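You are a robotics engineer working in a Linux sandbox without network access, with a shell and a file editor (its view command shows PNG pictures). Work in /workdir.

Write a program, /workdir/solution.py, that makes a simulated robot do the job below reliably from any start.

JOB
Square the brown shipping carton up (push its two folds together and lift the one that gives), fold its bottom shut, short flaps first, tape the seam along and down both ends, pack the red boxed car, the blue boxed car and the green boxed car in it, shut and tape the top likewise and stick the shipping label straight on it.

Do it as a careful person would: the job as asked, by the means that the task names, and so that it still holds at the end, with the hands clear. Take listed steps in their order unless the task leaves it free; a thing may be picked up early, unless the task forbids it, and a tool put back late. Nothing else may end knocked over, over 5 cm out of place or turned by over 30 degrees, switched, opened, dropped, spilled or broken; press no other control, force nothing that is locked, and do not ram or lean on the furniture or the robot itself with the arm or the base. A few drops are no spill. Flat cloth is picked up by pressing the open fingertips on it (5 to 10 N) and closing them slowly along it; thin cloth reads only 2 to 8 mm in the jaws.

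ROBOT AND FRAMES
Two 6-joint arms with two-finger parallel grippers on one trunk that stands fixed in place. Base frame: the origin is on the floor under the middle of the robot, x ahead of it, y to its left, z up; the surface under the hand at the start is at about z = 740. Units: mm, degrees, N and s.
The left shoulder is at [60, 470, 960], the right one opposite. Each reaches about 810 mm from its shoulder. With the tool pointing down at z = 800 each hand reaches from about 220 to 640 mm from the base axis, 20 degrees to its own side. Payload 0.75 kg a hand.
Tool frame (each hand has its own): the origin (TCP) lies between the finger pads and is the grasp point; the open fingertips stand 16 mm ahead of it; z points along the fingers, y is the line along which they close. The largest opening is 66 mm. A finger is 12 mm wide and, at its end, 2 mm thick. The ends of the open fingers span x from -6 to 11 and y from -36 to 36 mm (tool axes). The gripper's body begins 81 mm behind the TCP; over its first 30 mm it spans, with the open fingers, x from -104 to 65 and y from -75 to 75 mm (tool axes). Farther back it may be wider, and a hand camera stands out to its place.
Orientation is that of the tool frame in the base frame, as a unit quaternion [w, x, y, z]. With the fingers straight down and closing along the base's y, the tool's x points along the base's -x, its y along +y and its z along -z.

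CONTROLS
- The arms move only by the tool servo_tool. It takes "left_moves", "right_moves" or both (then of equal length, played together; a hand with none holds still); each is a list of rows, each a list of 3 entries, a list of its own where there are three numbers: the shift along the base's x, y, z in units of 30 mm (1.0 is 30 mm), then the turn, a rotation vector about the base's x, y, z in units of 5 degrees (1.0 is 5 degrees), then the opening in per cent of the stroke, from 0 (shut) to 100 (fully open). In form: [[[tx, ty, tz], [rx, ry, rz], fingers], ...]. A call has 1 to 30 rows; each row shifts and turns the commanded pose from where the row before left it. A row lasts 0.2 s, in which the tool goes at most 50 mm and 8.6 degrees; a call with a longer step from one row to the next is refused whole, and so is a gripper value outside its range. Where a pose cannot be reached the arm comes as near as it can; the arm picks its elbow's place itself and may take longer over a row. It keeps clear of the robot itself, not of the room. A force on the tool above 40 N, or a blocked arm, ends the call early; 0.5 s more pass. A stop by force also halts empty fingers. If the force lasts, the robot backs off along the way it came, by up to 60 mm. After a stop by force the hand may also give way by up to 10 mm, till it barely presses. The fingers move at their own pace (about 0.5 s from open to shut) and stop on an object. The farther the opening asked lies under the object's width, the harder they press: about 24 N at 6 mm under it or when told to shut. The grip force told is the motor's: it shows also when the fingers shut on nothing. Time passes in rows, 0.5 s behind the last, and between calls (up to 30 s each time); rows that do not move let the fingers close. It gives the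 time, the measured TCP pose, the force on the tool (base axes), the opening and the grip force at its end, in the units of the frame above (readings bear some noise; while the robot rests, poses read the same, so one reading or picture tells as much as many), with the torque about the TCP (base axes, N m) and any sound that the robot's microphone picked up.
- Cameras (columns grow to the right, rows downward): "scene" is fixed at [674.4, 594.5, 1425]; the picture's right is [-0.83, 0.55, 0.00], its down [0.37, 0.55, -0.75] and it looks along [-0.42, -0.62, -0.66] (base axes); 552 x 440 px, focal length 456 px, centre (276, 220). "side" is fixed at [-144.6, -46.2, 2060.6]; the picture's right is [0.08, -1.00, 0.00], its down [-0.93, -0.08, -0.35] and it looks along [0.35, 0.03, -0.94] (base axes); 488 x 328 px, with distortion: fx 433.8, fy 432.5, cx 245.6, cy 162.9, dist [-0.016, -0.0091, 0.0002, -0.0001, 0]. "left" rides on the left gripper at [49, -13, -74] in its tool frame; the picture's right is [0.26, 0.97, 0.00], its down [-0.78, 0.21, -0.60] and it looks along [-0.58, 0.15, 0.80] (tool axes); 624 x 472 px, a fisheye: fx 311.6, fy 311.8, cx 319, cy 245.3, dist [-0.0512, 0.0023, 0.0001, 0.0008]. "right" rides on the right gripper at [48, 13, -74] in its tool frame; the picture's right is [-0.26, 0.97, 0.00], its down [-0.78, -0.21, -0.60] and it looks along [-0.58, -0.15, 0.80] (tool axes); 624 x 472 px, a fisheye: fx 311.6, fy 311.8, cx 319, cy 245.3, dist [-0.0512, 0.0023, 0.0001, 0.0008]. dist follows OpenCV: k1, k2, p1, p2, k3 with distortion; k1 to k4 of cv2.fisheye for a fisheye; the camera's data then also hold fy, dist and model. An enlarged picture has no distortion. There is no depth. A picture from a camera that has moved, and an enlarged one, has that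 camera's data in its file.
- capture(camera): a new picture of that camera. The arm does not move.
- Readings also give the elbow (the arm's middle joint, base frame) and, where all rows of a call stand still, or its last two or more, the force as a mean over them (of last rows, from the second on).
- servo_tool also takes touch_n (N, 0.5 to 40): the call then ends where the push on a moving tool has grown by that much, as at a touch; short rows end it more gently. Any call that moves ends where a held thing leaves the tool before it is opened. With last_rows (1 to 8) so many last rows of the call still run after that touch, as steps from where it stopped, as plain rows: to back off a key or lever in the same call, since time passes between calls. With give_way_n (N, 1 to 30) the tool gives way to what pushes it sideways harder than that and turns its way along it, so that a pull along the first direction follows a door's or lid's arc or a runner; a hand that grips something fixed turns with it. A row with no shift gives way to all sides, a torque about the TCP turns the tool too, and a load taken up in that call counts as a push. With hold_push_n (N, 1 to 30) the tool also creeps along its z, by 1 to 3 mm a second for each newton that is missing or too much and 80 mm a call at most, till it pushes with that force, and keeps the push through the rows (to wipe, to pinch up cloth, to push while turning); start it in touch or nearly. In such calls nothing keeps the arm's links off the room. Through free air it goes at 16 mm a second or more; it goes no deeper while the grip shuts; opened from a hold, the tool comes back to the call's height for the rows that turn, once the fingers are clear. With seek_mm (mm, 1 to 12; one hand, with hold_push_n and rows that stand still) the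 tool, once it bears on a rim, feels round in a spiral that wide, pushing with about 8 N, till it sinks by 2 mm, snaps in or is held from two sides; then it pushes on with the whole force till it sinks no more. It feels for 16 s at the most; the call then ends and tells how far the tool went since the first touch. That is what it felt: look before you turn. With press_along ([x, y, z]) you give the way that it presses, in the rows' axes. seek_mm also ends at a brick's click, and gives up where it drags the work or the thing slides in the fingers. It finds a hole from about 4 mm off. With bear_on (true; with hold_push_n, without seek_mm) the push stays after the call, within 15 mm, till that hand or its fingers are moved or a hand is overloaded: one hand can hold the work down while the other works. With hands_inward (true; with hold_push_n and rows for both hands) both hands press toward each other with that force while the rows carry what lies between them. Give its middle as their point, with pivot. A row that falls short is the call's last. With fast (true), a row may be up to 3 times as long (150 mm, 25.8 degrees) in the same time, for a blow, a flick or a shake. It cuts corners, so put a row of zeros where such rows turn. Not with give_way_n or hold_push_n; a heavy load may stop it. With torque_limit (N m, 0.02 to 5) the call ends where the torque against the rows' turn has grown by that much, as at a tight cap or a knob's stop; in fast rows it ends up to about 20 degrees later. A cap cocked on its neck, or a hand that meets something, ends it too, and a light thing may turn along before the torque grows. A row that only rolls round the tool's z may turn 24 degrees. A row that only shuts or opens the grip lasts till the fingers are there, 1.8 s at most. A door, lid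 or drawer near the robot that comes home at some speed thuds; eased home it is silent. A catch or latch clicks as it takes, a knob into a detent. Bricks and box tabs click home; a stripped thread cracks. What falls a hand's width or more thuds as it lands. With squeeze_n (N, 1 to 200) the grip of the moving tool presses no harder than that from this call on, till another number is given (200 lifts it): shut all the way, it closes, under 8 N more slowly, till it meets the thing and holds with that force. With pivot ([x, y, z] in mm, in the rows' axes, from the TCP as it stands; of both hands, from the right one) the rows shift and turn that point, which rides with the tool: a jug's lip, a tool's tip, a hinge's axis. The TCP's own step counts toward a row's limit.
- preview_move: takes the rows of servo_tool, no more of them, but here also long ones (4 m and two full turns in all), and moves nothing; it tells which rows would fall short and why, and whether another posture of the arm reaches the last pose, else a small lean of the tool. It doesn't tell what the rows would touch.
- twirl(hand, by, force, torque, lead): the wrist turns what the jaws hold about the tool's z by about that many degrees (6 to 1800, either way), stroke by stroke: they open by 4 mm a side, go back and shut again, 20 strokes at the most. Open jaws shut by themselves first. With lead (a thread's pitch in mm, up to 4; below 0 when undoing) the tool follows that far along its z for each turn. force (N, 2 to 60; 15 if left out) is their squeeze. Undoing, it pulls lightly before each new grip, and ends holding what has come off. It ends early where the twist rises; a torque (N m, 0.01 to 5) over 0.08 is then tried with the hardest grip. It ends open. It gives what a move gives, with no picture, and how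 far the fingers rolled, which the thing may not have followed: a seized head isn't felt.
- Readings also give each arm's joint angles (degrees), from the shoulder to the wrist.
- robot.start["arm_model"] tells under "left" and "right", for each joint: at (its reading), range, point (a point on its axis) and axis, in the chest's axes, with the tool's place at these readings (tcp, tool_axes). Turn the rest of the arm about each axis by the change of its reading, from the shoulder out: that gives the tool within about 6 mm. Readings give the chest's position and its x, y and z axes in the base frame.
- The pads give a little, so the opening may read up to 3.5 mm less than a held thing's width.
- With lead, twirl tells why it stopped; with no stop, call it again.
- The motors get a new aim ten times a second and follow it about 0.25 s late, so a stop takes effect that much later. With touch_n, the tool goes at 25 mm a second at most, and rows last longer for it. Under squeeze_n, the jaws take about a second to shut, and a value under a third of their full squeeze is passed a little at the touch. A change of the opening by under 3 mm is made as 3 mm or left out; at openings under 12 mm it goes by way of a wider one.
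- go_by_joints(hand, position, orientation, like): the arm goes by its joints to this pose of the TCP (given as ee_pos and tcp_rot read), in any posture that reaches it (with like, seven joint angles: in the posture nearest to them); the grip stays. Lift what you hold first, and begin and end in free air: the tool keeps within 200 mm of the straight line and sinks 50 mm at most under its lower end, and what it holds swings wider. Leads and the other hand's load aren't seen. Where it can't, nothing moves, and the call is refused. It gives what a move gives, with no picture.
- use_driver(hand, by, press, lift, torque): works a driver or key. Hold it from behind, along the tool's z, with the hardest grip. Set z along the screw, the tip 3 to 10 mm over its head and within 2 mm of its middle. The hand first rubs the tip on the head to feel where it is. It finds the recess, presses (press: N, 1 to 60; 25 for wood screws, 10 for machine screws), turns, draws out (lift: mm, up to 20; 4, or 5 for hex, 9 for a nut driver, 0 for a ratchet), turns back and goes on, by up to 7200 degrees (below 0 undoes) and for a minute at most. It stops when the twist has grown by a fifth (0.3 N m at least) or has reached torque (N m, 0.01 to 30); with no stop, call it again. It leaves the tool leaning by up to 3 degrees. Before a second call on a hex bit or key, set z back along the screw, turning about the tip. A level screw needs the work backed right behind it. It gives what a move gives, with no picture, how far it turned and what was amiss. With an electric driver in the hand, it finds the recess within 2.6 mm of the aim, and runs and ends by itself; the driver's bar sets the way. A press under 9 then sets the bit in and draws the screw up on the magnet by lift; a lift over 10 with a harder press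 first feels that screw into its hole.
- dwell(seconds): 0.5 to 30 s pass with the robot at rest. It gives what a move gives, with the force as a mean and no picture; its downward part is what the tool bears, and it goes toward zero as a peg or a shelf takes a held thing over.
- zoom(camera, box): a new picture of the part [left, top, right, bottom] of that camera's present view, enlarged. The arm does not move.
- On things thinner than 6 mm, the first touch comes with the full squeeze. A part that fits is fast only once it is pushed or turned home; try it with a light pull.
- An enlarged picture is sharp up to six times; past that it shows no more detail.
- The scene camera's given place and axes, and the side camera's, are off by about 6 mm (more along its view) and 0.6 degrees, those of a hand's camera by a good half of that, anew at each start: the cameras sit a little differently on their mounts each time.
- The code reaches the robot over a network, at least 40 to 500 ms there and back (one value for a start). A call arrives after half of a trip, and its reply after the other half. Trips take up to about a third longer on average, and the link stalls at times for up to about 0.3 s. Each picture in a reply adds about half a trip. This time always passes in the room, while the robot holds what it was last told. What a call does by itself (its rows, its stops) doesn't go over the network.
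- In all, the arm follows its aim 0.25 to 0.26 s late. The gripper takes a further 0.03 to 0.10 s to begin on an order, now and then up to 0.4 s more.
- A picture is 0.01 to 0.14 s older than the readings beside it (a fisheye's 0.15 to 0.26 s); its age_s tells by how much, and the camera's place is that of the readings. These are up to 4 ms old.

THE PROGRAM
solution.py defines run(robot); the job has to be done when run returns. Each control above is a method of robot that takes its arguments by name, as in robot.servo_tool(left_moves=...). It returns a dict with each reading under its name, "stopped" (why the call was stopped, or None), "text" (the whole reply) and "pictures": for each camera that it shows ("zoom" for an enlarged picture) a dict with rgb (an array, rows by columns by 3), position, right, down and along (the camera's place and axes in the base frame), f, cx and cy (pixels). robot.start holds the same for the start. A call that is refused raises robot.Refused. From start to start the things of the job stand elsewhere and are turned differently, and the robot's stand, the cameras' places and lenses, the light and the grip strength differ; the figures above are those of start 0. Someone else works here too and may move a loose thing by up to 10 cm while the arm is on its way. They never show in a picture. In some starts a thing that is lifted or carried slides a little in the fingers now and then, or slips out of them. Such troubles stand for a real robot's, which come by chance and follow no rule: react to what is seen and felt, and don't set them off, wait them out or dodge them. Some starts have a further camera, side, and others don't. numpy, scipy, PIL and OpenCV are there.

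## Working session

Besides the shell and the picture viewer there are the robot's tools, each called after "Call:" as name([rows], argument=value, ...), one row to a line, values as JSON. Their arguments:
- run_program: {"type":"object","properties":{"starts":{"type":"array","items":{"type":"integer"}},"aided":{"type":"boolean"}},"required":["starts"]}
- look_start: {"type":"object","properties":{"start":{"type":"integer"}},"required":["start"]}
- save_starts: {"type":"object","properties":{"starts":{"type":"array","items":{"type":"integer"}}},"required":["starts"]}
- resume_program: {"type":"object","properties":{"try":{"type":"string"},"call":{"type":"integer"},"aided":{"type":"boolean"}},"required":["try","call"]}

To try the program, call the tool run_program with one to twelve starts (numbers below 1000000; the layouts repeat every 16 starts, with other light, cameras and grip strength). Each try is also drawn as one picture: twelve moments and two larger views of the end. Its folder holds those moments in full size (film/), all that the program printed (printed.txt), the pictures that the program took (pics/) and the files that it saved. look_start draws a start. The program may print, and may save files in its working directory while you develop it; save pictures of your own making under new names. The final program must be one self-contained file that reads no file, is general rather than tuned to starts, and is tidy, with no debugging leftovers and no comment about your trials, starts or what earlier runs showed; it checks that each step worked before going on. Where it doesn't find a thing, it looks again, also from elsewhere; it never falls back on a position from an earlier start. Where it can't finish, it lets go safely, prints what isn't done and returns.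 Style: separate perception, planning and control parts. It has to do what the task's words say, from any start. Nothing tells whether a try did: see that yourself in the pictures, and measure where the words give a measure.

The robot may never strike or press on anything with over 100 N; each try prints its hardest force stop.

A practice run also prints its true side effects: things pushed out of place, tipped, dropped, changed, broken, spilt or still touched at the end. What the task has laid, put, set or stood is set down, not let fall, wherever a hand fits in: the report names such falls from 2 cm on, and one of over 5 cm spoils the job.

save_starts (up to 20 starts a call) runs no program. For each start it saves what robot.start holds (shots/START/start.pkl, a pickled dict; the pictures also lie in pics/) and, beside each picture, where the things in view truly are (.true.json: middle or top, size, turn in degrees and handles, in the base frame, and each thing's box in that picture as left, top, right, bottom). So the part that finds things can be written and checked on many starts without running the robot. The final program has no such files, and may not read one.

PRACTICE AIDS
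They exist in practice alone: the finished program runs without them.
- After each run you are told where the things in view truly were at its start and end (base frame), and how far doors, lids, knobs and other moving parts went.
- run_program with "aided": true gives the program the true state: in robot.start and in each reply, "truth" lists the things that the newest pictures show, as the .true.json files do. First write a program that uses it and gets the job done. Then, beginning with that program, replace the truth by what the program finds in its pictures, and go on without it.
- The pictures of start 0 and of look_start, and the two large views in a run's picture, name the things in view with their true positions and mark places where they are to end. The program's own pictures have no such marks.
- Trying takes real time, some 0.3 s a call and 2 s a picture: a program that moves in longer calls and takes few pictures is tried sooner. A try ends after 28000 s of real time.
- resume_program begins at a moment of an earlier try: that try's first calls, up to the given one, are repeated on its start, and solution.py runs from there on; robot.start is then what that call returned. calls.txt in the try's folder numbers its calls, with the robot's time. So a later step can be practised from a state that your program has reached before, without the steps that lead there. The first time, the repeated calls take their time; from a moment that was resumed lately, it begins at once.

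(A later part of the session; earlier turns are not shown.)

```bash
cd /workdir; cat exp/sq.py exp/fo.py; cat dry.py mk.sh show.sh tl.py lay.py
```

```text
def diag(th): return np.sqrt(200**2+145**2+2*200*145*np.cos(np.radians(th)))
def undiag(d): return np.degrees(np.arccos(np.clip((d*d-200**2-145**2)/(2*200*145),-1,1)))
tp=vec(9,0,17)
def hands(l,r,lam,fold,lam2=None):
    x=unit(r-l); return {'left':tip_pose(l,axes_zx(turn(fold,-lam)@np.cross(fold,x),x),tp),'right':tip_pose(r,axes_zx(turn(fold,lam if lam2 is None else lam2)@np.cross(fold,x),-x),tp)}
def tips(rig): return [a.pose.at(tp) for a in (rig.left,rig.right)]
def rep(rig,C,tag,s):
    l,r=tips(rig); d=np.linalg.norm(r-l); x=unit(r-l)
    log(tag,f'#{rig.robot.n} d={d:.1f} ({undiag(d):.0f}) eL{C.R.T@(l-rig.left.aim.at(tp))} eR{C.R.T@(r-rig.right.aim.at(tp))} felt {x@rig.left.felt():.1f} {-x@rig.right.felt():.1f} gaps',[int(rig.room(k).gaps(rig.arms[k].posture).min()) for k in SIDES],s or ''); angles(rig)
def tbox(rig):
    """true frame of the standing carton: origin at the centre, x toward the right wall, z up"""
    rig.robot.capture(camera='side'); T=dict(rig.robot.fresh); rig.robot.capture(camera='scene'); T={**T,**rig.robot.fresh}
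    t=T['carton']; x=heading(t['yaw']); c=vec(*t['centre']); th=next((T[k]['now'] for k in('left wall','right wall') if k in T),None)
    if th is None: th=180-T['back wall']['now'] if 'back wall' in T else 90
    n=np.cross(EZ,x); up=c[2]>0 and rig.kw.get('upright',False); sg=-1 if up else 1
    return Pose(c+sg*n*(1.9+72.5*np.sin(np.radians(th)))+x*72.5*np.cos(np.radians(th)),rot_z(t['yaw']))
def short_tip(B,e,al,r):
    a=np.radians(al); return B.at(e*(101.9-r*np.sin(a)+1.9*np.cos(a)),0,49.5+r*np.cos(a)+1.9*np.sin(a))
def long_tip(B,e,al,r,x=0):
    a=np.radians(al); return B.at(x,e*(74.4-r*np.sin(a)+1.9*np.cos(a)),53.3+r*np.cos(a)+1.9*np.sin(a))
def see_rim(rig):
    B=tbox(rig); x=B.x if B.x@heading(-65)>0 else -B.x
    rim=Pose(vec(B.p[0],B.p[1],RIM_ON_BOTTOM if rig.kw.get('upright') else RIM_ON_FLAPS),rot_z(yaw_of(x))); log('rim',rim.p,round(yaw_of(x),1)); rig.things['carton']=standing_box(rim); return rim
def sounds(rig): return [l for l in rig.reply['text'].split('\n') if l and not l.startswith(('left_','right_','clock','chest','left joints allow','right joints allow','stopped'))] or ''
def rp(rig,rim,tag,s=None,ang=True):
    log(tag,'#%d'%rig.robot.n,'e',[(rim.R.T@(a.pose.at(a.nose)-a.aim.at(a.nose))).round().astype(int).tolist() for a in rig.arms.values()],'F',[(rim.R.T@a.felt()).round().astype(int).tolist() for a in rig.arms.values()],'ft',[int(np.linalg.norm(a.force)) for a in rig.arms.values()],'gap',int(rig.room('left',('carton',)).gaps(rig.left.posture)[-1]),s or '',sounds(rig)); ang and angles(rig)
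def strokes(rig,flaps,steps,camera_out=(),**k):
    """steps: angle, radius, lean, force"""
    for al,r,lam,f in steps:
        s=rig.move({h:fl.hand(al,r,lam,h in camera_out) for h,fl in flaps.items()},pushes={h:f*fl.inward(al) for h,fl in flaps.items()},**k)
        if s: return s
def true_gun(rig):
    for c in ('side','right','scene'):
        rig.robot.capture(camera=c); t=rig.robot.fresh.get('red tape gun')
        if t: break
    t=rig.robot.truth['red tape gun']; c,h=vec(*t['centre']),vec(*t['handles'][0]); R=rot_z(t['yaw']); return Pose((c+h)/2-R@vec(-47,8.5,29),R)
def take_gun(rig):
    G=true_gun(rig); log('G',G.p,yaw_of(G.x)); P=tip_pose(G.at(-34,0,13),axes_zx(turn(G.y,-35)@-EZ,G.x)); a=rig.right; a.nose=FINGERTIP
    rig.go('right',P.advanced(-70),grip=45,without=('red tape',),rest=2); rig.settle('right')
    rig.move({'right':P},speed=60,rest=1); rig.settle('right'); rig.move(grips={'right':0},rest=3); a.load=(0.25,(a.pose.inv()@G).at(10,10,25))
    rig.move({'right':P.shifted(0,0,110)},speed=60,rest=2); rig.things.pop('red tape gun',None); rig.kw['G']=G
    if 'dry' in sys.argv[0]:
        H=Pose(*pickle.load(open('/workdir/H.pkl','rb'))); a.burden=gun_balls(H); a.nose=H.at(ROLLER); return H
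    return true_hold(rig)
def gun_pose(rim,H,u,z,phi,v=0): return gun_at(rim.at(u,v,z),-rim.x,phi)@H.inv()
def tape_truth(rig):
    for c in ('side','scene'):
        rig.robot.capture(camera=c)
        for k,t in rig.robot.fresh.items():
            if 'tape' in k and 'gun' not in k: log('   TAPE',t)
def peek(rig,side,eye,at,name,h=110,without=()):
    best=None; a=rig.arms[side]; room=rig.room(side,without)
    for roll in range(0,360,15):
        p=camera_at(side,eye,at,turn(at-eye,roll)@np.cross(at-eye,vec(.3,.2,1)))
        for q in a.errors.solutions(p):
            if joint_margin(q)>5 and abs(q[4])>15 and q[2]>24 and room.gaps(q).min()>15:
                c=np.abs(q-a.posture).sum()
                if best is None or c<best[0]: best=(c,q)
    if best is None: log('plan: no view',name); return
    rig.go(side,best[1],rest=2,without=without)
    if 'dry' in sys.argv[0]: return
    c=rig.fixed['scene'].c*0+vec(319,245); zoomh(rig,side,name,(c[0]-h,c[1]-h,c[0]+h,c[1]+h))
def spy(rig,side,at,normal,name,radius=60,without=()):
    best=None; a=rig.arms[side]; room=rig.room(side,without); rng=np.random.default_rng(0)
    for k in range(2500):
        d=unit(rng.normal(size=3)); c=d@unit(normal)
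        if c<.15: continue
        dist=rng.uniform(120,330); eye=at+d*dist; p=camera_at(side,eye,at,rng.normal(size=3)); p=p.turned(p.y,-15,about=eye); sc=c**.7/dist**.7
        if best and sc<best[0]: continue
        for q in a.errors.solutions(p):
            if joint_margin(q)>5 and abs(q[4])>15 and q[2]>24 and room.gaps(q).min()>18 and q[4]*a.posture[4]>0: best=(sc,q,dist,c)
    if best is None: log('plan: no view',name); return
    log('plan',name,best[2:]); rig.go(side,best[1],rest=2,without=without)
    if 'dry' in sys.argv[0]: return
    v=rig.look(side); c=v.pixels(at); h=311*radius/best[2]; zoomh(rig,side,name,(c[0]-h,c[1]-h,c[0]+h,c[1]+h))
def why(rig,side,poses,without=('carton',),opening=50):
    room=rig.room(side,without,opening,alone=True); n=room.names+['arm']; e=rig.arms[side].errors
    for q in e.solutions(poses[0]) or [None]:
        if q is None: log('plan',side,'out of reach'); return
        Q=[]
        for p in poses:
            q=e.joints(p,q)
            if q is None: break
            Q.append(q)
        Q=np.array(Q); g=np.min([room.gaps(q) for q in Q],0)
        log('plan',side,len(Q),'/',len(poses),' '.join(f'{a:.0f}..{b:.0f}' for a,b in zip(Q.min(0),Q.max(0))),' '.join(f'{n[k]}:{g[k]:.0f}' for k in np.argsort(g)[:2]))
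def tcar(rig,name):
    for c in ('side','scene','left'):
        rig.robot.capture(camera=c); t=rig.robot.fresh.get(name+' boxed car')
        if t: break
    t=rig.robot.truth[name+' boxed car']; log('   ',name,t['centre'],t['yaw'],t.get('tilt')); return Pose(t['centre'],rot_z(t['yaw']))
DRY='dry' in sys.argv[0]
def pinch_turn(rig,rim,goal,angle=0):
    near=Flap(rim,-rim.y,True); up=turn(near.along,-angle)@EZ; best=(None,-99)
    for lean in (0,12,24):
        for cam in (1,-1):
            grip=reaching(near.crease+up*48,axes_zx(turn(near.inward(angle),lean)@-up,cam*rim.x)); rel=rim.inv()@grip
            path=[rim.toward(goal,k)@rel for k in np.linspace(0,1,8)]
            q,sc=rig.best_posture('right',[grip.advanced(-45)]+path+[path[-1].advanced(-45)],('carton',),45)
            if sc>best[1]: best=(q,sc,grip,path,lean,cam)
    q,sc,grip,path,lean,cam=best; log('plan turn',q,sc,lean,cam)
    rig.go('right',q,grip=45,rest=2); rig.settle('right')
    s=rig.move({'right':grip},speed=80,rest=1); s=rig.move(grips={'right':0},rest=3); rp(rig,rim,'pinch',s)
    s=rig.move({'right':path[1:]},speed=60,spin=20,rest=2); rp(rig,goal,'turned',s); rig.settle('right')
    rig.move(grips={'right':40},rest=2); rig.move({'right':rig.right.aim.advanced(-45)}); rp(rig,goal,'let go',s)
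    if DRY: rig.things['carton']=standing_box(goal); return goal
    r=see_rim(rig); return r if r.x@goal.x>0 else r@Pose(R=rot_z(180))
def tlab(rig):
    for c in ('side','scene','right'):
        rig.robot.capture(camera=c); t=rig.robot.fresh.get('shipping label')
        if t: break
    t=rig.robot.truth['shipping label']; log('   label',t['centre'],t['size'],t['yaw'],t.get('tilt'),t.get('foot_top_z'),'in hand',rig.right.pose.local(t['centre'])); return Pose(t['centre'],rot_z(t['yaw']))
"""kinematic dry run of solution.py's run() from a stored state: catches crashes and unreachable poses"""
import sys,os,pickle,numpy as np,traceback
os.makedirs('/tmp/dry',exist_ok=True); src=open('/workdir/solution.py').read(); os.chdir('/tmp/dry')
if os.path.exists('states.pkl'): os.remove('states.pkl')
G={}; exec(src,G); Pose=G['Pose']
class Mock:
    class Refused(Exception): pass
    def __init__(s): s.t=0; s.rig=None
    def reply(s):
        r={'stopped':None,'text':'','clock':round(s.t,1)}
        for k,a in s.rig.arms.items():
            T=G['arm_chain'](k,a.posture)[2]
            r.update({k+'_ee_pos':T.p,k+'_tcp_rot':G['to_quat'](T.R),k+'_joint angles':np.insert(a.posture,2,0),k+'_ft_force':[0,0,0],k+'_moment':[0,0,0],k+'_opening':a.grip,k+'_finger_force':0})
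        return r
    def servo_tool(s,**k):
        s.t+=.7+.2*len(k.get('left_moves',k.get('right_moves')))
        for n,a in s.rig.arms.items():
            q=a.posture; m=min(G['joint_margin'](q),q[2]-20,abs(q[4])-6); room=s.rig.room(n,('carton',)); g=room.gaps(q)
            if n+'_moves' in k and (m<2 or g.min()<3): print('  WARN t=%.0f'%s.t,n,q.round(),(room.names+['arm'])[g.argmin()],round(g.min()))
        return s.reply()
    def dwell(s,**k): return s.reply()
    def go_by_joints(s,hand,like,**k): print("  swing",hand,G["nearest_joints"](hand,s.rig.arms[hand].reading,s.rig.arms[hand].posture).round(),np.delete(like,2).round()); s.rig.arms[hand].posture=np.delete(like,2); return s.reply()
    def capture(s,**k): return {'truth':list(s.rig.robot.truth.values())}
m=Mock()
real=G['mkrig']
def mk(robot,ck=None,call=None):
    z={'stopped':None,'text':'','clock':0,'pictures':{}}
    for k in('left','right'): z.update({k+'_ee_pos':[300,0,1000],k+'_tcp_rot':[0,0,1,0],k+'_joint angles':[0]*7,k+'_ft_force':[0,0,0],k+'_opening':66})
    robot.start=z; rig=real(robot,ck,call); m.rig=rig; rig.note(m.reply()); return rig
G['mkrig']=mk
for f in('film','snap','zoomh','angles','tg'): G[f]=lambda *a,**k:None
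G['log']=(lambda *a:print(*a)) if len(sys.argv)>1 else (lambda *a: print(*a) if str(a[0]).startswith(('tight','plan')) else None)
try: G['run'](m); print('dry ok',round(m.t),'s')
except Exception: print(''.join(traceback.format_exc().splitlines(True)[-7:]))
#!/bin/bash
cat src/[a-z]_*.py src/dev.py "$@" > solution.py && python3 -m py_compile solution.py
#!/bin/bash
d=$(ls -d runs/* | tail -1); echo $d; cut -c1-${3:-260} $d/log.txt; grep -A12 Traceback $d/printed.txt | tail -8
rm -f m.png; ls $d/f[0-9]*.png >/dev/null 2>&1 && python3 mont.py m.png ${1:-4} ${2:-480} $d/f[0-9]*.png
exit 0
import sys,glob,os,json
exec(''.join(open(f).read() for f in sorted(glob.glob('/workdir/src/[a-z]_*.py')))+open('/workdir/src/dev.py').read())
def rectify(v, frame, xr, yr, scale=2):
    xs=np.arange(xr[0],xr[1],1/scale); ys=np.arange(yr[1],yr[0],-1/scale)
    X,Y=np.meshgrid(xs,ys); P=frame.at(np.stack([X,Y,0*X],-1))
    px=v.pixels(P).astype(np.float32)
    return cv2.remap(v.rgb,px[...,0],px[...,1],cv2.INTER_CUBIC)
def grid(ims,cols,out='m.png',w=None):
    if w: ims=[cv2.resize(i,(w,int(i.shape[0]*w/i.shape[1])),interpolation=cv2.INTER_AREA) for i in ims]
    H=max(i.shape[0] for i in ims);W=max(i.shape[1] for i in ims); rows=(len(ims)+cols-1)//cols
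    M=np.zeros((H*rows,W*cols,3),np.uint8)
    for k,i in enumerate(ims): M[(k//cols)*H:(k//cols)*H+i.shape[0],(k%cols)*W:(k%cols)*W+i.shape[1]]=i
    Image.fromarray(M).save(out)
def ruled(v,F,xr,yr,scale,step=10,gamma=1):
    im=rectify(v,F,xr,yr,scale); im=(255*(im/255)**gamma).astype(np.uint8); o=im.copy()
    for x in range(int(np.ceil(xr[0]/step))*step,xr[1],step):
        X=int((x-xr[0])*scale); cv2.line(o,(X,0),(X,9999),(255,0,0) if x==0 else (0,255,255),1)
    for y in range(int(np.ceil(yr[0]/step))*step,yr[1],step):
        Y=int((yr[1]-y)*scale); cv2.line(o,(0,Y),(9999,Y),(255,0,0) if y==0 else (0,255,255),1)
    im=cv2.addWeighted(im,.75,o,.25,0)
    for x in range(int(np.ceil(xr[0]/step/2))*step*2,xr[1],step*2): cv2.putText(im,str(x),(int((x-xr[0])*scale),10),0,.35,(255,255,0))
    for y in range(int(np.ceil(yr[0]/step/2))*step*2,yr[1],step*2): cv2.putText(im,str(y),(0,int((yr[1]-y)*scale)),0,.35,(255,255,0))
    return im
def last(): return sorted(glob.glob('/workdir/runs/*'))[-1]+'/'
from tl import *
def truth(s):
    T={}
    for f in glob.glob(f'shots/{s}/pics/*.true.json'):
        L=json.load(open(f)); L=L if isinstance(L,list) else L['things']
        for t in L: T[short(t['name'])]=t
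    return T
if __name__=='__main__':
    ims=[]
    for s in range(16):
        T=truth(s); st_=pickle.load(open(f'shots/{s}/start.pkl','rb')); v=View(st_['pictures']['side'])
        sc=.4; F=Pose((0,0,740),rot_z(-90)); im=np.ascontiguousarray(rectify(v,F,(-560,560),(100,900),sc))
        px=lambda p:(np.stack([(-p[...,1]+560)*sc,(900-p[...,0])*sc],-1)).astype(np.int32)
        for k,t in T.items():
            if 'size' in t and 'centre' in t and any(w in k for w in('car','gun','feeder','leaflet')) and k!='carton':
                P=Pose(t['centre'],rot_z(t['yaw'])); a,b=t['size'][:2]
                cv2.polylines(im,[px(P.at(np.array([(-a,-b,0),(a,-b,0),(a,b,0),(-a,b,0)])/2))],True,(255,0,255),1)
        t=T.get('carton') or T['inside'];P=Pose(t['centre'],rot_z(t['yaw'])) if 'centre' in t else Pose(t['top'],rot_z(t['yaw']))@Pose((0,47,0))
        cv2.polylines(im,[px(P.at(np.array([(-100,-126,0),(245,-126,0),(245,126,0),(-100,126,0)])))],True,(255,255,0),1)
        for x in (200,400,600): cv2.line(im,tuple(px(vec(x,560)).tolist()),tuple(px(vec(x,-560)).tolist()),(0,200,255),1)
        for y in (-200,0,200): cv2.line(im,tuple(px(vec(100,y)).tolist()),tuple(px(vec(900,y)).tolist()),(0,200,255),1)
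        cv2.putText(im,str(s),(3,15),0,.6,(255,255,0),2); ims.append(im)
    grid(ims,4)
```

```bash
cd /workdir; for e in 26 27 32 36 37 38 39; do echo "### e$e"; cat exp/e$e.py; done
```

```text
### e26
def run(robot):
    rig=mkrig(robot,'033_start1/ck_table'); C=Pose(*rig.kw['C']); u,v=C.x,C.y; zl,zr=rig.kw['zl'],rig.kw['zr']; rig.kw['C']=C
    for a in rig.arms.values(): a.nose=tp
    s=rig.move(hands(C.at(-106,-10,zl),C.at(251,-10,zr+2.6),20,v),pushes={'left':0*EZ,'right':0*EZ},rest=1); rig.settle('left','right',within=0.6)
    l0,r0=C.at(-100,-10,zl-.5),C.at(245,-10,zr+2.6)
    s=rig.move(hands(l0+2*u,r0-2*u,20,v),speed=15,rest=1)
    s=rig.move(hands(l0,r0,20,v),pushes={'left':11*u-1*EZ,'right':-11*u},rest=1)
    for th,f,lam in ((8,15,20),(16,14.5,20),(25,12,20),(35,8,22)):
        r=l0+200*u+turn(v,-th)@u*145; x=unit(r-l0)
        s=rig.move(hands(l0,r,lam,v,lam-th*.4),pushes={'left':f*x-1*EZ,'right':-f*x+.5*EZ},speed=30,rest=1); rep(rig,C,f'th{th} f{f}',s)
        if s: return
    for th,f,z,lam in ((45,6,60,20),(60,4.5,110,28),(75,4,150,38),(90,3.5,180,45)):
        m=C.at(60,-10,z); d=diag(th)
        s=rig.move(hands(m-u*d/2,m+u*d/2,lam,v),pushes={'left':f*u+.5*EZ,'right':-f*u+.5*EZ},speed=50,rest=1); rep(rig,C,f'th{th} f{f}',s)
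        if s: return
    film(rig,C.at(70,0,160),cams=('left','right','scene'))
    mark(rig,'90',f=f)
### e27
def run(robot):
    rig=mkrig(robot,'040_start1',84); C=rig.kw['C']; u,v=C.x,C.y; f=3.5
    def hold(th,z,lam,psi,f,speed=60,x=u):
        m=vec(440,20,740+z); d=diag(th); w=np.cross(EZ,x)
        return rig.move(hands(m-x*d/2,m+x*d/2,lam,turn(x,psi)@w),pushes={'left':f*x+.5*EZ,'right':-f*x+.5*EZ},speed=speed,spin=25,rest=1)
    for th,z,lam,psi,f in ((95,230,55,-15,3.5),(95,230,70,-40,3.5),(95,230,82,-65,3.5),(95,220,90,-90,3.5),(105,200,90,-90,3.2),(110,160,90,-90,3.0)):
        s=hold(th,z,lam,psi,f); rep(rig,C,f'th{th} f{f} psi{psi}',s); log('   ',rig.left.posture,rig.right.posture)
        if s: return
    film(rig,C.at(70,0,160),cams=('left','right','scene'))
    s=hold(110,134,90,-90,3,30); rep(rig,C,'down',s); mark(rig,'down')
    for th,f in ((105,1.5),(100,0),(90,0),(75,0),(55,0)):
        s=hold(th,134,90,-90,f,30); rep(rig,C,f'th{th} f{f}',s)
    film(rig,C.at(70,0,160),cams=('left','right','scene'))
    mark(rig,'free')
### e32
def run(robot):
    rig=mkrig(robot,'041_start1',95); C=rig.kw['C']; u,v=C.x,C.y
    def hold(th,z,f,speed=60,x=heading(-78)):
        m=vec(425,20,740+z); d=diag(th); w=np.cross(EZ,x)
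        return rig.move(hands(m-x*d/2,m+x*d/2,90,-EZ),pushes={'left':f*x+.5*EZ,'right':-f*x+.5*EZ},speed=speed,spin=25,rest=1)
    for th,z,f in ((105,190,3.2),(124,180,3.2),(135,175,3.2),(115,165,2),(102,152,1),(92,150,0),(40,150,0)):
        s=hold(th,z,f); rep(rig,C,f'th{th} f{f}',s)
        if s: return
    B=tbox(rig); log(B.p,yaw_of(B.x)); rig.things['carton']=Box(B,(215,160,253))
    E={'left':-1,'right':1}; tq=vec(3.2,0,17)
    P=lambda al,r,lam: {k:tip_pose(short_tip(B,e,al,r),axes_zx(turn(B.y,e*lam)@-EZ,EZ-e*B.x),tq).advanced(-5.8*abs(np.sin(np.radians(90-al-lam)))) for k,e in E.items()}
    N=lambda al,f: {k:f*(-e*B.x*np.cos(np.radians(al))-EZ*np.sin(np.radians(al))) for k,e in E.items()}
    for k in SIDES:
        rig.arms[k].nose=tq; tight(rig,k,P(-15,55,80)[k]); rig.go(k,P(-15,55,80)[k],grip=50)
    rig.settle(*SIDES); mark(rig,'short',B=B); angles(rig)
    def rp(tag,s): log(tag,rig.robot.n,[(B.R.T@(a.pose.p-a.aim.p)).round() for a in rig.arms.values()],[(B.R.T@a.felt()).round() for a in rig.arms.values()],int(rig.room('left',('carton',)).gaps(rig.left.posture)[-1]),s or ''); angles(rig)
    for al,r,lam,f in ((0,55,80,0),(8,55,76,5),(20,55,66,5),(40,55,48,5),(65,53,30,5),(90,50,20,5)):
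        s=rig.move(P(al,r,lam),pushes=N(al,f),speed=40,rest=1); rp(f'a{al}',s)
        if s: return
    film(rig,B.p,220,cams=('left','scene')); mark(rig,'90')
    rig.move({k:[P(60,53,30)[k],P(20,55,40)[k]] for k in E},pushes=N(0,0),speed=60,rest=2); rp('rel',s)
    s=rig.move({k:[P(60,42,30)[k],P(90,38,33)[k],P(110,33,33)[k],P(130,30,33)[k]] for k in E},pushes=N(110,8),speed=40,rest=2); rp('a130',s)
    film(rig,B.p,220,cams=('left','scene'))
    rig.move({k:[P(90,38,33)[k],P(60,42,33)[k],P(20,45,40)[k]] for k in E},pushes=N(0,0),speed=60,rest=2); rp('rel',s)
    mark(rig,'end'); angles(rig)
### e36
def run(robot):
    rig=mkrig(robot,'048_start1',133); rim=see_rim(rig)
    for a in rig.arms.values(): a.nose=TIP_MIDDLE
    F={'left':Flap(rim,-rim.x,False),'right':Flap(rim,rim.x,False)}
    s=strokes(rig,F,[(92,42,28,5),(112,40,29,6),(134,38,29,8)],speed=40,rest=1); rp(rig,rim,'over',s)
    rig.note(rig.robot.dwell(seconds=10)); rp(rig,rim,'dwelt',s)
    s=strokes(rig,F,[(100,40,29,3),(50,42,29,0)],speed=60); rig.move({k:a.aim.advanced(-70) for k,a in rig.arms.items()},rest=1); rp(rig,rim,'free',s)
    rig.go('left',rest_joints('left')); rim=see_rim(rig)
    # turn
    near=Flap(rim,-rim.y,True); R=axes_zx(turn(rim.y,22)@-EZ,rim.x); grip=reaching(near.crease+EZ*48,R)
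    tight(rig,'right',grip.advanced(-50)); rig.go('right',grip.advanced(-50),grip=45,rest=2); rig.settle('right')
    s=rig.move({'right':grip},speed=80,rest=1); s=rig.move(grips={'right':0},rest=3); rp(rig,rim,'pinch',s)
    goal=Pose((385,-25,rim.p[2]),rot_z(-28)); rel=rim.inv()@grip
    s=rig.move({'right':[rim.toward(goal,k)@rel for k in np.linspace(0,1,8)[1:]]},speed=60,spin=20,rest=2); rp(rig,goal,'turned',s); rig.settle('right'); 
    rig.move(grips={'right':40},rest=2); rig.move({'right':rig.right.aim.advanced(-60)}); rp(rig,goal,'let go',s)
    if len(sys.argv)>0 and 'dry' in sys.argv[0]: rim=goal; rig.things['carton']=standing_box(rim)
    else: rim=see_rim(rig)
    near,far=Flap(rim,-rim.y,True),Flap(rim,rim.y,True)
    tight(rig,'right',near.hand(-20,60,80,True,20)); rig.go('right',near.hand(-20,60,80,True,20),grip=0,rest=2); rig.settle('right')
    hold=lambda z: reaching(rim.at(0,24,z),axes_zx(turn(rim.y,-7-max(0,z-28)*.2)@turn(rim.x,-5)@-EZ,-rim.y))
    tight(rig,'left',hold(100)); tight(rig,'left',hold(0)); rig.go('left',hold(95),grip=66,rest=2); rig.move({'left':hold(28)},rest=2); rig.settle('left',within=1)
    mark(rig,'above',rim=rim); film(rig,rim.p,200,cams=('left','scene'))
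    s=rig.move({'left':hold(-8)},pushes={'left':-6*EZ},speed=40,rest=2); rp(rig,rim,'hold',s); film(rig,rim.p,200,cams=('left','scene'))
    for al,r,lam,f in ((0,60,80,0),(12,60,75,2),(30,60,62,5),(50,58,52,6),(70,55,50,6),(90,50,50,7)):
        s=rig.move({'right':near.hand(al,r,lam,True,20),'left':hold(-8)},pushes={'right':f*near.inward(al),'left':-6*EZ-0.7*f*np.cos(np.radians(al))*rim.y},speed=40,rest=1); rp(rig,rim,f'near{al}',s)
        if s: return
    film(rig,rim.p,200,cams=('left','scene')); mark(rig,'near')
    s=rig.move({'left':hold(95)},pushes={'left':0*EZ}); rig.things['carton']=standing_box(rim)
    s=rig.move({'right':near.hand(90,48,50,True,20)},pushes={'right':-10*EZ}); rp(rig,rim,'left up',s)
    tight(rig,'left',far.hand(-20,60,80)); rig.go('left',far.hand(-20,60,80),grip=50,rest=2); rig.settle('left')
    s=rig.move({'right':near.hand(90,48,17,True,20)},rest=1); rp(rig,rim,'right steep',s)
    for al,r,lam,f in ((0,60,80,0),(12,60,75,2),(30,60,62,5),(50,58,55,6),(70,55,55,6),(90,50,55,7)):
        s=rig.move({'left':far.hand(al,r,lam),'right':near.hand(90,48,17,True,20)},pushes={'left':f*far.inward(al),'right':-11*EZ+0.7*f*np.cos(np.radians(al))*rim.y},speed=40,rest=1); rp(rig,rim,f'far{al}',s)
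        if s: return
    film(rig,rim.p,200,cams=('left','scene')); mark(rig,'both')
### e37
def run(robot):
    rig=mkrig(robot,'053_start1',161); rim=see_rim(rig)
    near,far=Flap(rim,-rim.y,True),Flap(rim,rim.y,True)
    tight(rig,'right',near.hand(-20,60,80,True,20)); rig.go('right',near.hand(-20,60,80,True,20),grip=0,rest=2)
    tight(rig,'left',far.hand(-20,60,80)); rig.go('left',far.hand(-20,60,80),grip=50,rest=2); rig.settle(*SIDES); mark(rig,'sym',rim=rim)
    for al,r,lam,f in ((0,60,80,0),(8,60,78,5),(17,60,72,7),(19,60,70,10),(21,60,70,14)):
        s=rig.move({'left':far.hand(al,r,lam),'right':near.hand(al,r,lam,True,20)},pushes={'left':f*far.inward(al),'right':f*near.inward(al)},speed=15,rest=3); rp(rig,rim,f'sym{al}',s)
        if s: return
    film(rig,rim.p,200,cams=('left','scene'))
### e38
def run(robot):
    rig=mkrig(robot,'054_start1',175); rim=rig.kw['rim']
    near,far=Flap(rim,-rim.y,True),Flap(rim,rim.y,True)
    def go(al,r,lam,f,**k):
        s=rig.move({'left':far.hand(al,r,lam),'right':near.hand(al,r,lam,True,20)},pushes={'left':f*far.inward(al),'right':f*near.inward(al)},**k); rp(rig,rim,f'sym{al} {f}',s); return s
    go(21,60,70,11,speed=15,rest=1)
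    for k in range(4):
        rig.note(rig.robot.dwell(seconds=6)); rp(rig,rim,'dwell')
    for k in range(4):
        go(21,60,70,6,rest=1); go(24,60,70,14,rest=2)
    for al,r,lam,f in ((35,60,58,8),(50,58,52,7),(70,55,50,7),(90,50,50,8)):
        if go(al,r,lam,f,speed=30,rest=1): return
    mark(rig,'shut')
    film(rig,rim.p,200,cams=('left','scene'))
### e39
def run(robot):
    rig=mkrig(robot,'055_start1',210); rim=rig.kw['rim']
    near,far=Flap(rim,-rim.y,True),Flap(rim,rim.y,True)
    rig.note(rig.robot.dwell(seconds=8))
    rig.move({'left':[far.hand(50,55,50),far.hand(25,70,50).advanced(-30)],'right':[near.hand(50,55,50,True,20),near.hand(25,70,50,True,20).advanced(-30)]},pushes={k:0*EZ for k in SIDES},speed=60,rest=1); rp(rig,rim,'rel')
    rig.things['carton']=standing_box(rim,46)
    H=take_gun(rig); log(H.p,H.R.round(2))
    hold=lambda z,u=-55: reaching(rim.at(u,0,z),axes_zx(turn(rim.y,-18)@-EZ,-rim.x))
    tight(rig,'left',hold(60)); rig.go('left',hold(60),grip=54,rest=2); rig.settle('left')
    s=rig.move({'left':hold(3)},pushes={'left':-19*EZ},speed=30,rest=2); rp(rig,rim,'hold',s); rig.things['carton']=standing_box(rim,3)
    T=lambda u,z,phi: gun_pose(rim,H,u,z,phi)
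    tight(rig,'right',T(140,-45,92)); rig.go('right',T(140,-45,92),rest=2,pace=.7); H=true_hold(rig) if 'dry' not in sys.argv[0] else H; log(H.p,H.R.round(2))
    rig.move({'right':T(135,-45,92)},rest=2); rig.settle('right'); mark(rig,'gun',H=H); tg(rig)
    film(rig,rim.at(100,0,0),150,('right','left','scene','side'))
    s=rig.move({'right':T(116.3,-45,92)},speed=30,rest=1); rp(rig,rim,'touch',s)
    s=rig.move(pushes={'right':-4*rim.x},rest=2); rp(rig,rim,'press',s); tg(rig); tape_truth(rig)
    s=rig.move({'right':T(116.3,-5,92)},speed=25,rest=1); rp(rig,rim,'up',s); tg(rig); tape_truth(rig)
    film(rig,rim.at(100,0,0),150,('right','left','scene','side'))
    s=rig.move({'right':[T(115,5,90),T(110,12,90),T(100,14.4,90)]},pushes={'right':-6*EZ},speed=20,rest=1); rp(rig,rim,'edge',s)
    s=rig.move({'right':T(60,14.4,85)},pushes={'right':-10*EZ},speed=25,rest=1); rp(rig,rim,'top',s); tg(rig); tape_truth(rig)
    film(rig,rim.at(100,0,0),150,('right','left','scene','side')); mark(rig,'top')
```

```bash
cd /workdir; for e in 43 45 50 51 53; do echo "### e$e"; cat exp/e$e.py; done
```

```text
### e43
def run(robot):
    rig=mkrig(robot,'056_start1',234); rim=rig.kw['rim']; H=rig.kw['H']; X=rim.x; L,R=rig.left,rig.right
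    T=lambda u,z,phi: gun_pose(rim,H,u,z,phi)
    def mv(tag,path,push,left=None,speed=25,**k):
        s=rig.move({'right':path},pushes={'right':push,**({} if left is None else {'left':left})},speed=speed,spin=15,rest=1,**k); rp(rig,rim,tag,s,False)
        if s or R.pose.gap(R.aim)[0]>30: raise Trouble(s)
    mv('near',T(130,-50,99),0*X)
    mv('touch',T(116.3,-50,99),-7*X,-22*EZ+2*X)
    mv('up',T(116.3,-25,96),-7*X+2*EZ)
    mv('up',T(116.3,-4,93),-7*X+2*EZ)
    mv('ease',T(116.3,-1,92),-2.5*X+2*EZ,-19*EZ)
    off=rim.local(R.pose.at(R.nose))[0]-116.3; log('off',off)
    g=H.at(-34,0,29); G=Pose(g,H.R); H=G@Pose((0,0,0),rot_z(-np.degrees(off/172)))@G.inv()@H; R.nose=H.at(ROLLER); R.burden=gun_balls(H); rig.kw['H']=H
    mv('same',T(116.3,0,90),-2.5*X+2*EZ)
    mv('edge',[T(115,10,88),T(110,18,86)],-2*X+2*EZ)
    mv('over',[T(93,18,84)],-2*X+1*EZ)
    mv('on',[T(93,14.4,82)],-1.5*X-9*EZ); mark(rig,'on'); film(rig,rim.at(100,0,0),100,('left',))
    mv('top',T(45,14.4,78),-2*X-10*EZ); angles(rig)
    rig.move(pushes={'right':-10*EZ-.5*X})
    s=rig.move({'left':L.aim.advanced(-60)},pushes={'left':0*EZ},rest=1); rp(rig,rim,'left off',s); mark(rig,'top')
    lean=turn(rim.R@heading(120+90),22)@EZ
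    hold=lambda z: reaching(rim.at(50,55,z),axes_zx(-lean,-rim.y))
    tight(rig,'left',hold(60)); rig.go('left',hold(60).shifted(rim.y*50),grip=0,rest=2)
    mv('mid',T(-20,14.4,52),-2*X-10*EZ); angles(rig)
    rig.move({'left':hold(30)},rest=1); rig.settle('left'); s=rig.move({'left':hold(3)},pushes={'left':-16*EZ},speed=30,rest=1); rp(rig,rim,'hold2',s); mark(rig,'hold2')
    film(rig,rim.at(0,0,0),130,('left','scene'))
    mv('end',T(-96,14.4,35),-2*X-9*EZ); angles(rig)
    mv('off',[T(-110,12,30),T(-122,2,28),T(-124,-8,26)],-1*X-2*EZ,-20*EZ)
    mv('wall',T(-116.3,-8,26),7*X-2*EZ,-22*EZ-2*X)
    film(rig,rim.at(-100,0,0),130,('left','scene')); mark(rig,'wall')
    mv('down',T(-116.3,-48,26),7*X-2*EZ); tg(rig)
    film(rig,rim.at(-100,0,0),130,('scene','side')); mark(rig,'down')
    for phi in (34,42,50,58): mv(f'phi{phi}',T(-116.3,-48,phi),7*X-2*EZ)
    film(rig,rim.at(-100,0,0),130,('scene','side'))
    mv('ease',T(-120,-48,58),0*X,-19*EZ); mv('away',T(-160,-48,58),0*X); angles(rig); tape_truth(rig)
    film(rig,rim.at(-100,0,0),130,('scene','side')); mark(rig,'away')
### e45
def run(robot):
    rig=mkrig(robot,'065_start1',313); rim=see_rim(rig); L,R=rig.left,rig.right; rig.things.pop('red tape gun',0); rig.things.update(gun_boxes(rig.kw['G']))
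    station=Pose((380,-30,0),rot_z(-28)); body=set_on_table(Pose(rim.p,rim.R@rot_y(180)))
    for a in rig.arms.values(): a.nose=TIP_MIDDLE
    best=None
    t0=time.time()
    for x,y,yaw,sense in [(x,y,yaw,sense) for x in (370,400) for y in (-30,10) for yaw in (-15,0,12) for sense in (1,-1)]:
        turns=quarter_turns(body,Pose((x,y,0),rot_z(yaw)),sense)
        sc=[[rig.best_posture(k,[t.hand(k,0,0,25)]+t.path(k)+[t.hand(k,1,0,25)],('carton',),50)[1] for k in SIDES] for t in turns]
        m=np.min(sc)+np.mean(sc)/4
        if best is None or m>best[0]: best=(m,turns); station=Pose((x,y,0),rot_z(yaw)); log('plan',x,y,yaw,sense,np.array(sc).ravel())
    log('plan',time.time()-t0)
    for t in best[1]:
        rig.things['carton']=body_box(t.body)
        for k in SIDES:
            q,_=rig.best_posture(k,[t.hand(k,0,0,25)]+t.path(k),('carton',),50); rig.go(k,q,grip=50,rest=2)
        rig.settle(*SIDES); P=lambda sh,f,up=0: {k:f*t.inward(k,sh)+up*EZ for k in SIDES}
        s=rig.move({k:t.hand(k,0) for k in SIDES},speed=40); s=rig.move(pushes=P(0,8),rest=2); rp(rig,station,'press',s)
        s=rig.move({k:t.path(k)[:1] for k in SIDES},pushes=P(0,8,.6),speed=50,rest=1); rp(rig,station,'lift',s)
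        s=rig.move({k:t.path(k)[1:] for k in SIDES},pushes=P(1,8,.6),speed=70,spin=25,rest=1); rp(rig,station,'turned',s); film(rig,t.goal.p,200)
        s=rig.move({k:t.hand(k,1,-2) for k in SIDES},pushes=P(1,7),speed=30,rest=1); rp(rig,station,'down',s)
        rig.move(pushes=P(1,0),rest=1); s=rig.move({k:t.hand(k,1,5,25) for k in SIDES},speed=40,rest=1); rp(rig,station,'free',s)
    rig.things['carton']=body_box(t.goal); rig.kw['upright']=True; see_rim(rig); mark(rig,'upright'); film(rig,t.goal.p,200)
    rim=Pose(vec(*station.p[:2],RIM_ON_BOTTOM),station.R) if 'dry' in sys.argv[0] else see_rim(rig)
    if rim.y[1]<0: rim=rim@Pose(R=rot_z(180))
    F={'left':Flap(rim,rim.y,True),'right':Flap(rim,-rim.y,True)}
    def inner(k,al,r,lean,gap=0):
        f=F[k]; return reaching(f.face(al,r)+(3.8+gap)*f.inward(al),axes_zx(turn(f.along,lean)@-EZ,-f.out),BACK_EDGE)
    for k in SIDES:
        rig.arms[k].nose=BACK_EDGE; q,sc=rig.best_posture(k,[inner(k,0,90,14,20),inner(k,0,58,14,20),inner(k,-45,58,25)],('carton',),50); log('plan',q,sc); rig.go(k,q,grip=50,rest=2)
    rig.settle(*SIDES); s=rig.move({k:inner(k,0,58,14,20) for k in SIDES},speed=60,rest=1); rp(rig,rim,'in',s); film(rig,rim.p,200)
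    for al,lean,f in ((8,14,0),(0,14,5),(-20,16,6),(-45,25,6)):
        s=rig.move({k:inner(k,al,58,lean) for k in SIDES},pushes={k:-f*F[k].inward(al) for k in SIDES},speed=30,rest=1); rp(rig,rim,f'out{al}',s)
    film(rig,rim.p,200)
    s=rig.move({k:[inner(k,-15,60,14,12),inner(k,-10,100,14,10)] for k in SIDES},pushes={k:0*EZ for k in SIDES},speed=50,rest=1); rp(rig,rim,'rel',s)
    mark(rig,'spread',rim=rim); film(rig,rim.p,200)
### e50
def run(robot):
    rig=mkrig(robot,'067_start1',382); rim=rig.kw['rim']; L,R=rig.left,rig.right; L.nose=R.nose=TIP_MIDDLE
    rig.things.pop('carton'); rig.things.update(open_carton_boxes(rim,-20))
    rig.go('right',rest_joints('right'))
    for k,name in enumerate(('red','blue','green')):
      for attempt in range(3):
        C=tcar(rig,name); key=name+' boxed car'; best=(None,-99,None); rig.things[key]=Box(C,CAR)
        for flip in (0,180):
            c=C@Pose(R=rot_z(flip)); P=car_grip(c); q,sc=rig.best_posture('left',[P.advanced(-60),P,P.shifted(0,0,80)],(key,'table'),66)
            if sc>best[1]: best=(q,sc,c)
        q,sc,c=best; P=car_grip(c)
        rig.go('left',q,grip=66,rest=2); rig.settle('left',within=1)
        s=rig.move({'left':P},speed=60,rest=1); rig.settle('left'); rig.move(grips={'left':40},rest=3)
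        rig.things.pop(key); held=P.inv()@c; L.burden=Box(held,CAR).balls(); L.load=(0.06,held.p)
        rig.move({'left':P.shifted(0,0,80)},speed=80,rest=1); tcar(rig,name)
        if DRY or rig.robot.truth[key]['tilt']<6: break
        film(rig,c.p,120,('left',)); rig.move({'left':P.shifted(0,0,1)},speed=30,rest=2); tcar(rig,name); L.load=None; L.burden=L.burden[:0]; rig.move(grips={'left':66},rest=2); rig.move({'left':P.advanced(-60)})
      path=[car_grip(berth(rim,k,h)) for h in (190,70,0 if k<2 else 9)]
      q,sc=rig.best_posture('left',path,('table',),56); rig.go('left',q,rest=2); rig.settle('left')
      s=rig.move({'left':path[1]},speed=100,rest=2); rig.settle('left'); rp(rig,rim,'over',s,False); tcar(rig,name)
      s=rig.move({'left':path[2]},speed=50,rest=2); rp(rig,rim,'down',s,False)
      L.load=None; L.burden=L.burden[:0]; s=rig.move(grips={'left':66 if k<2 else 57},rest=2)
      s=rig.move({'left':[L.aim.advanced(-25),car_grip(berth(rim,k,120))]},speed=80,rest=1); rp(rig,rim,'out',s); log('    at',rim.local(tcar(rig,name).p))
    for n in list(rig.things):
        if n.startswith('carton '): 'leaflet' in n or rig.things.pop(n)
    rig.things['carton']=standing_box(rim); rig.go('left',rest_joints('left')); film(rig,rim.p,170,('scene','side')); mark(rig,'packed')
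    rim=pinch_turn(rig,rim,Pose((410,10,rim.p[2]),rot_z(-100)),-20); mark(rig,'across',rim=rim)
    F={'left':Flap(rim,-rim.x,False),'right':Flap(rim,rim.x,False)}
    for k in SIDES: tight(rig,k,F[k].hand(-15,55,80)); rig.go(k,F[k].hand(-15,55,80),grip=50,rest=2)
    rig.settle(*SIDES)
    for st_ in ((0,55,80,0),(8,55,76,5),(20,55,66,5),(40,55,48,5),(65,53,30,5),(92,42,28,5),(112,40,29,6),(134,38,29,8)):
        s=strokes(rig,F,[st_],speed=40,rest=1)
        if s or st_[0]>100: rp(rig,rim,f'short{st_}',s)
    rig.note(rig.robot.dwell(seconds=10)); rp(rig,rim,'dwelt',s)
    s=strokes(rig,F,[(100,40,29,3),(50,42,29,0)],speed=60); rig.move({k:a.aim.advanced(-70) for k,a in rig.arms.items()},rest=1); rp(rig,rim,'free',s)
    rig.go('left',rest_joints('left')); film(rig,rim.p,170,('scene','side'))
    if not DRY: r=see_rim(rig); rim=r if r.x@rim.x>0 else r@Pose(R=rot_z(180))
    rim=pinch_turn(rig,rim,Pose((390,-25,rim.p[2]),rot_z(-28)),-20); mark(rig,'station',rim=rim)
    near,far=Flap(rim,-rim.y,True),Flap(rim,rim.y,True)
    tight(rig,'right',near.hand(-38,60,80,True,20)); rig.go('right',near.hand(-38,60,80,True,20),grip=0,rest=2)
    tight(rig,'left',far.hand(-38,60,80)); rig.go('left',far.hand(-38,60,80),grip=50,rest=2); rig.settle(*SIDES); mark(rig,'sym',rim=rim)
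    def go(al,r,lam,f,**k):
        s=rig.move({'left':far.hand(al,r,lam),'right':near.hand(al,r,lam,True,20)},pushes={'left':f*far.inward(al),'right':f*near.inward(al)},**k); rp(rig,rim,f'sym{al} {f}',s); return s
    for st_ in ((-20,60,80,0),(-10,60,80,5),(8,60,78,5),(17,60,72,7),(21,60,70,11),(24,60,70,14)): go(*st_,speed=20,rest=1)
    for k in range(4):
        rig.note(rig.robot.dwell(seconds=6)); rp(rig,rim,'dwell')
    film(rig,rim.p,170,('scene','left')); mark(rig,'jam')
### e51
def run(robot):
    rig=mkrig(robot,'074_start1',537); rim=rig.kw['rim']; X=rim.x; L,R=rig.left,rig.right
    near,far=Flap(rim,-rim.y,True),Flap(rim,rim.y,True)
    def go(al,r,lam,f,**k):
        s=rig.move({'left':far.hand(al,r,lam),'right':near.hand(al,r,lam,True,20)},pushes={'left':f*far.inward(al),'right':f*near.inward(al)},**k); al>80 and rp(rig,rim,f'sym{al} {f}',s); return s
    for a in ((35,60,58,8),(50,58,52,7),(70,55,50,7),(90,50,50,8)): go(*a,speed=30,rest=1)
    rig.note(rig.robot.dwell(seconds=8))
    rig.move({'left':[far.hand(50,55,50),far.hand(25,70,50).advanced(-30)],'right':[near.hand(50,55,50,True,20),near.hand(25,70,50,True,20).advanced(-30)]},pushes={k:0*EZ for k in SIDES},speed=60,rest=1); rp(rig,rim,'rel')
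    if not DRY: rim=see_rim(rig); X=rim.x
    rig.things['carton']=standing_box(rim,46)
    for n in list(rig.things):
        if n.startswith('gun'): rig.things.pop(n)
    H=take_gun(rig)
    hold=lambda z,u=-55: reaching(rim.at(u,0,z),axes_zx(turn(rim.y,-18)@-EZ,-rim.x))
    tight(rig,'left',hold(60)); rig.go('left',hold(60),grip=54,rest=2); rig.settle('left')
    s=rig.move({'left':hold(3)},pushes={'left':-19*EZ},speed=30,rest=2); rp(rig,rim,'hold',s); rig.things['carton']=standing_box(rim,3)
    T=lambda u,z,phi: gun_pose(rim,H,u,z,phi)
    tight(rig,'right',T(140,-45,95)); rig.go('right',T(140,-45,95),rest=2,pace=.7); H=true_hold(rig) if not DRY else H; log(H.p,H.R.round(2))
    rig.move({'right':T(135,-45,97)},rest=2); rig.settle('right'); mark(rig,'gun',H=H,rim=rim); film(rig,rim.at(110,0,0),130,('right','left','scene','side'))
    def mv(tag,path,push,left=None,speed=25,**k):
        s=rig.move({'right':path},pushes={'right':push,**({} if left is None else {'left':left})},speed=speed,spin=15,rest=1,**k); rp(rig,rim,tag,s,False)
        if DRY: tight(rig,'right',R.aim,('carton',))
        if s or R.pose.gap(R.aim)[0]>30: raise Trouble(s)
    mv('near',T(130,-42,99),0*X)
    mv('touch',T(116.3,-42,99),-7*X,-22*EZ+2*X)
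    mv('up',T(116.3,-25,96),-7*X+2*EZ)
    mv('up',T(116.3,-4,93),-7*X+2*EZ)
    mv('ease',T(116.3,-1,92),-2.5*X+2*EZ,-19*EZ)
    off=rim.local(R.pose.at(R.nose))[0]-116.3; log('off',off)
    g=H.at(-34,0,29); G=Pose(g,H.R); H=G@Pose((0,0,0),rot_z(-np.degrees(off/172)))@G.inv()@H; R.nose=H.at(ROLLER); R.burden=gun_balls(H); rig.kw['H']=H
    mv('same',T(116.3,0,90),-2.5*X+2*EZ)
    mv('edge',[T(115,10,88),T(110,18,86)],-2*X+2*EZ)
    mv('over',[T(93,18,84)],-2*X+1*EZ)
    mv('on',[T(93,14.4,82)],-1.5*X-9*EZ); mark(rig,'on'); film(rig,rim.at(100,0,0),100,('left',))
    mv('top',T(45,14.4,78),-2*X-10*EZ); angles(rig)
    rig.move(pushes={'right':-10*EZ-.5*X})
    s=rig.move({'left':L.aim.advanced(-60)},pushes={'left':0*EZ},rest=1); rp(rig,rim,'left off',s); mark(rig,'top')
    lean=turn(rim.R@heading(120+90),22)@EZ
    hold=lambda z: reaching(rim.at(50,55,z),axes_zx(-lean,-rim.y))
    tight(rig,'left',hold(60)); rig.go('left',hold(60).shifted(rim.y*50),grip=0,rest=2)
    mv('mid',T(-20,14.4,56),-2*X-10*EZ); angles(rig)
    rig.move({'left':hold(30)},rest=1); rig.settle('left'); s=rig.move({'left':hold(3)},pushes={'left':-16*EZ},speed=30,rest=1); rp(rig,rim,'hold2',s); mark(rig,'hold2')
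    mv('end',T(-96,14.4,42),-2*X-9*EZ); angles(rig)
    mv('off',[T(-110,12,40),T(-122,2,38),T(-124,-8,37)],-1*X-2*EZ,-20*EZ)
    mv('wall',T(-116.3,-8,37),7*X-2*EZ,-22*EZ-2*X); mark(rig,'wall')
    mv('down',T(-116.3,-36,37),7*X-2*EZ); tg(rig)
    film(rig,rim.at(-100,0,0),130,('scene',)); mark(rig,'down')
    mv('ease',T(-121,-36,40),0*X,-19*EZ); mv('away',[T(-150,-10,45),T(-175,50,50)],0*X,speed=50); angles(rig); tape_truth(rig)
    rig.move({'left':L.aim.advanced(-60)},pushes={'left':0*EZ}); rig.go('left',rest_joints('left')); H=true_hold(rig) if not DRY else H
    P=rig.kw['G']@H.inv(); rig.go('right',P.shifted(0,0,60),rest=2,pace=.7); rig.settle('right'); rig.move({'right':P},pushes={'right':-3*EZ},speed=30,rest=2)
    R.load=None; R.burden=R.burden[:0]; R.nose=TIP_MIDDLE; rig.move(grips={'right':45},pushes={'right':0*EZ},rest=2); rig.move({'right':R.aim.advanced(-70)}); rig.things.update(gun_boxes(rig.kw['G']))
    rig.go('right',rest_joints('right')); angles(rig); film(rig,rim.p,170,('scene','side')); mark(rig,'taped')
### e53
def run(robot):
    rig=mkrig(robot,'075_start1',630); t=rig.robot.truth['carton leaflet'] if 'carton leaflet' in rig.robot.truth else rig.robot.truth['leaflet']; R=rig.right
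    F=Pose(t['centre'],rot_z(t['yaw'])); rig.right.grip=66
    spy(rig,'right',F.at(0,-70,-85),F.R@vec(0,-1,.7),'f00',190)
    Lb=tlab(rig); best=(None,-99)
    for cam in (1,-1):
        P=reaching(Lb.at(0,-43,0),axes_zx(turn(Lb.x,-33)@Lb.y,cam*Lb.x)); q,sc=rig.best_posture('right',[P.shifted(-40*Lb.y),P,P.shifted(0,0,100)],('label',),22); log('plan',q,sc)
        if sc>best[1]: best=(q,sc,P)
    q,sc,P=best; rig.go('right',q,grip=22,rest=2); rig.settle('right',within=1); mark(rig,'before',P=P,Lb=Lb); film(rig,Lb.p,110,('right',))
    rig.move({'right':P},speed=40,rest=2); rig.settle('right',within=1); st(rig,'at',None,('right',)); film(rig,Lb.p,110,('right','scene')); tlab(rig)
    rig.move(grips={'right':0},rest=3); st(rig,'shut',None,('right',)); film(rig,Lb.p,110,('right','scene')); tlab(rig)
    rig.move({'right':P.shifted(0,0,30)},speed=30,rest=2); st(rig,'up',None,('right',)); film(rig,Lb.p,110,('right','scene')); tlab(rig)
    rig.move({'right':P.shifted(0,0,100)},speed=50,rest=2); st(rig,'up',None,('right',)); film(rig,Lb.at(0,0,70),130,('right','scene')); tlab(rig); mark(rig,'held')
```

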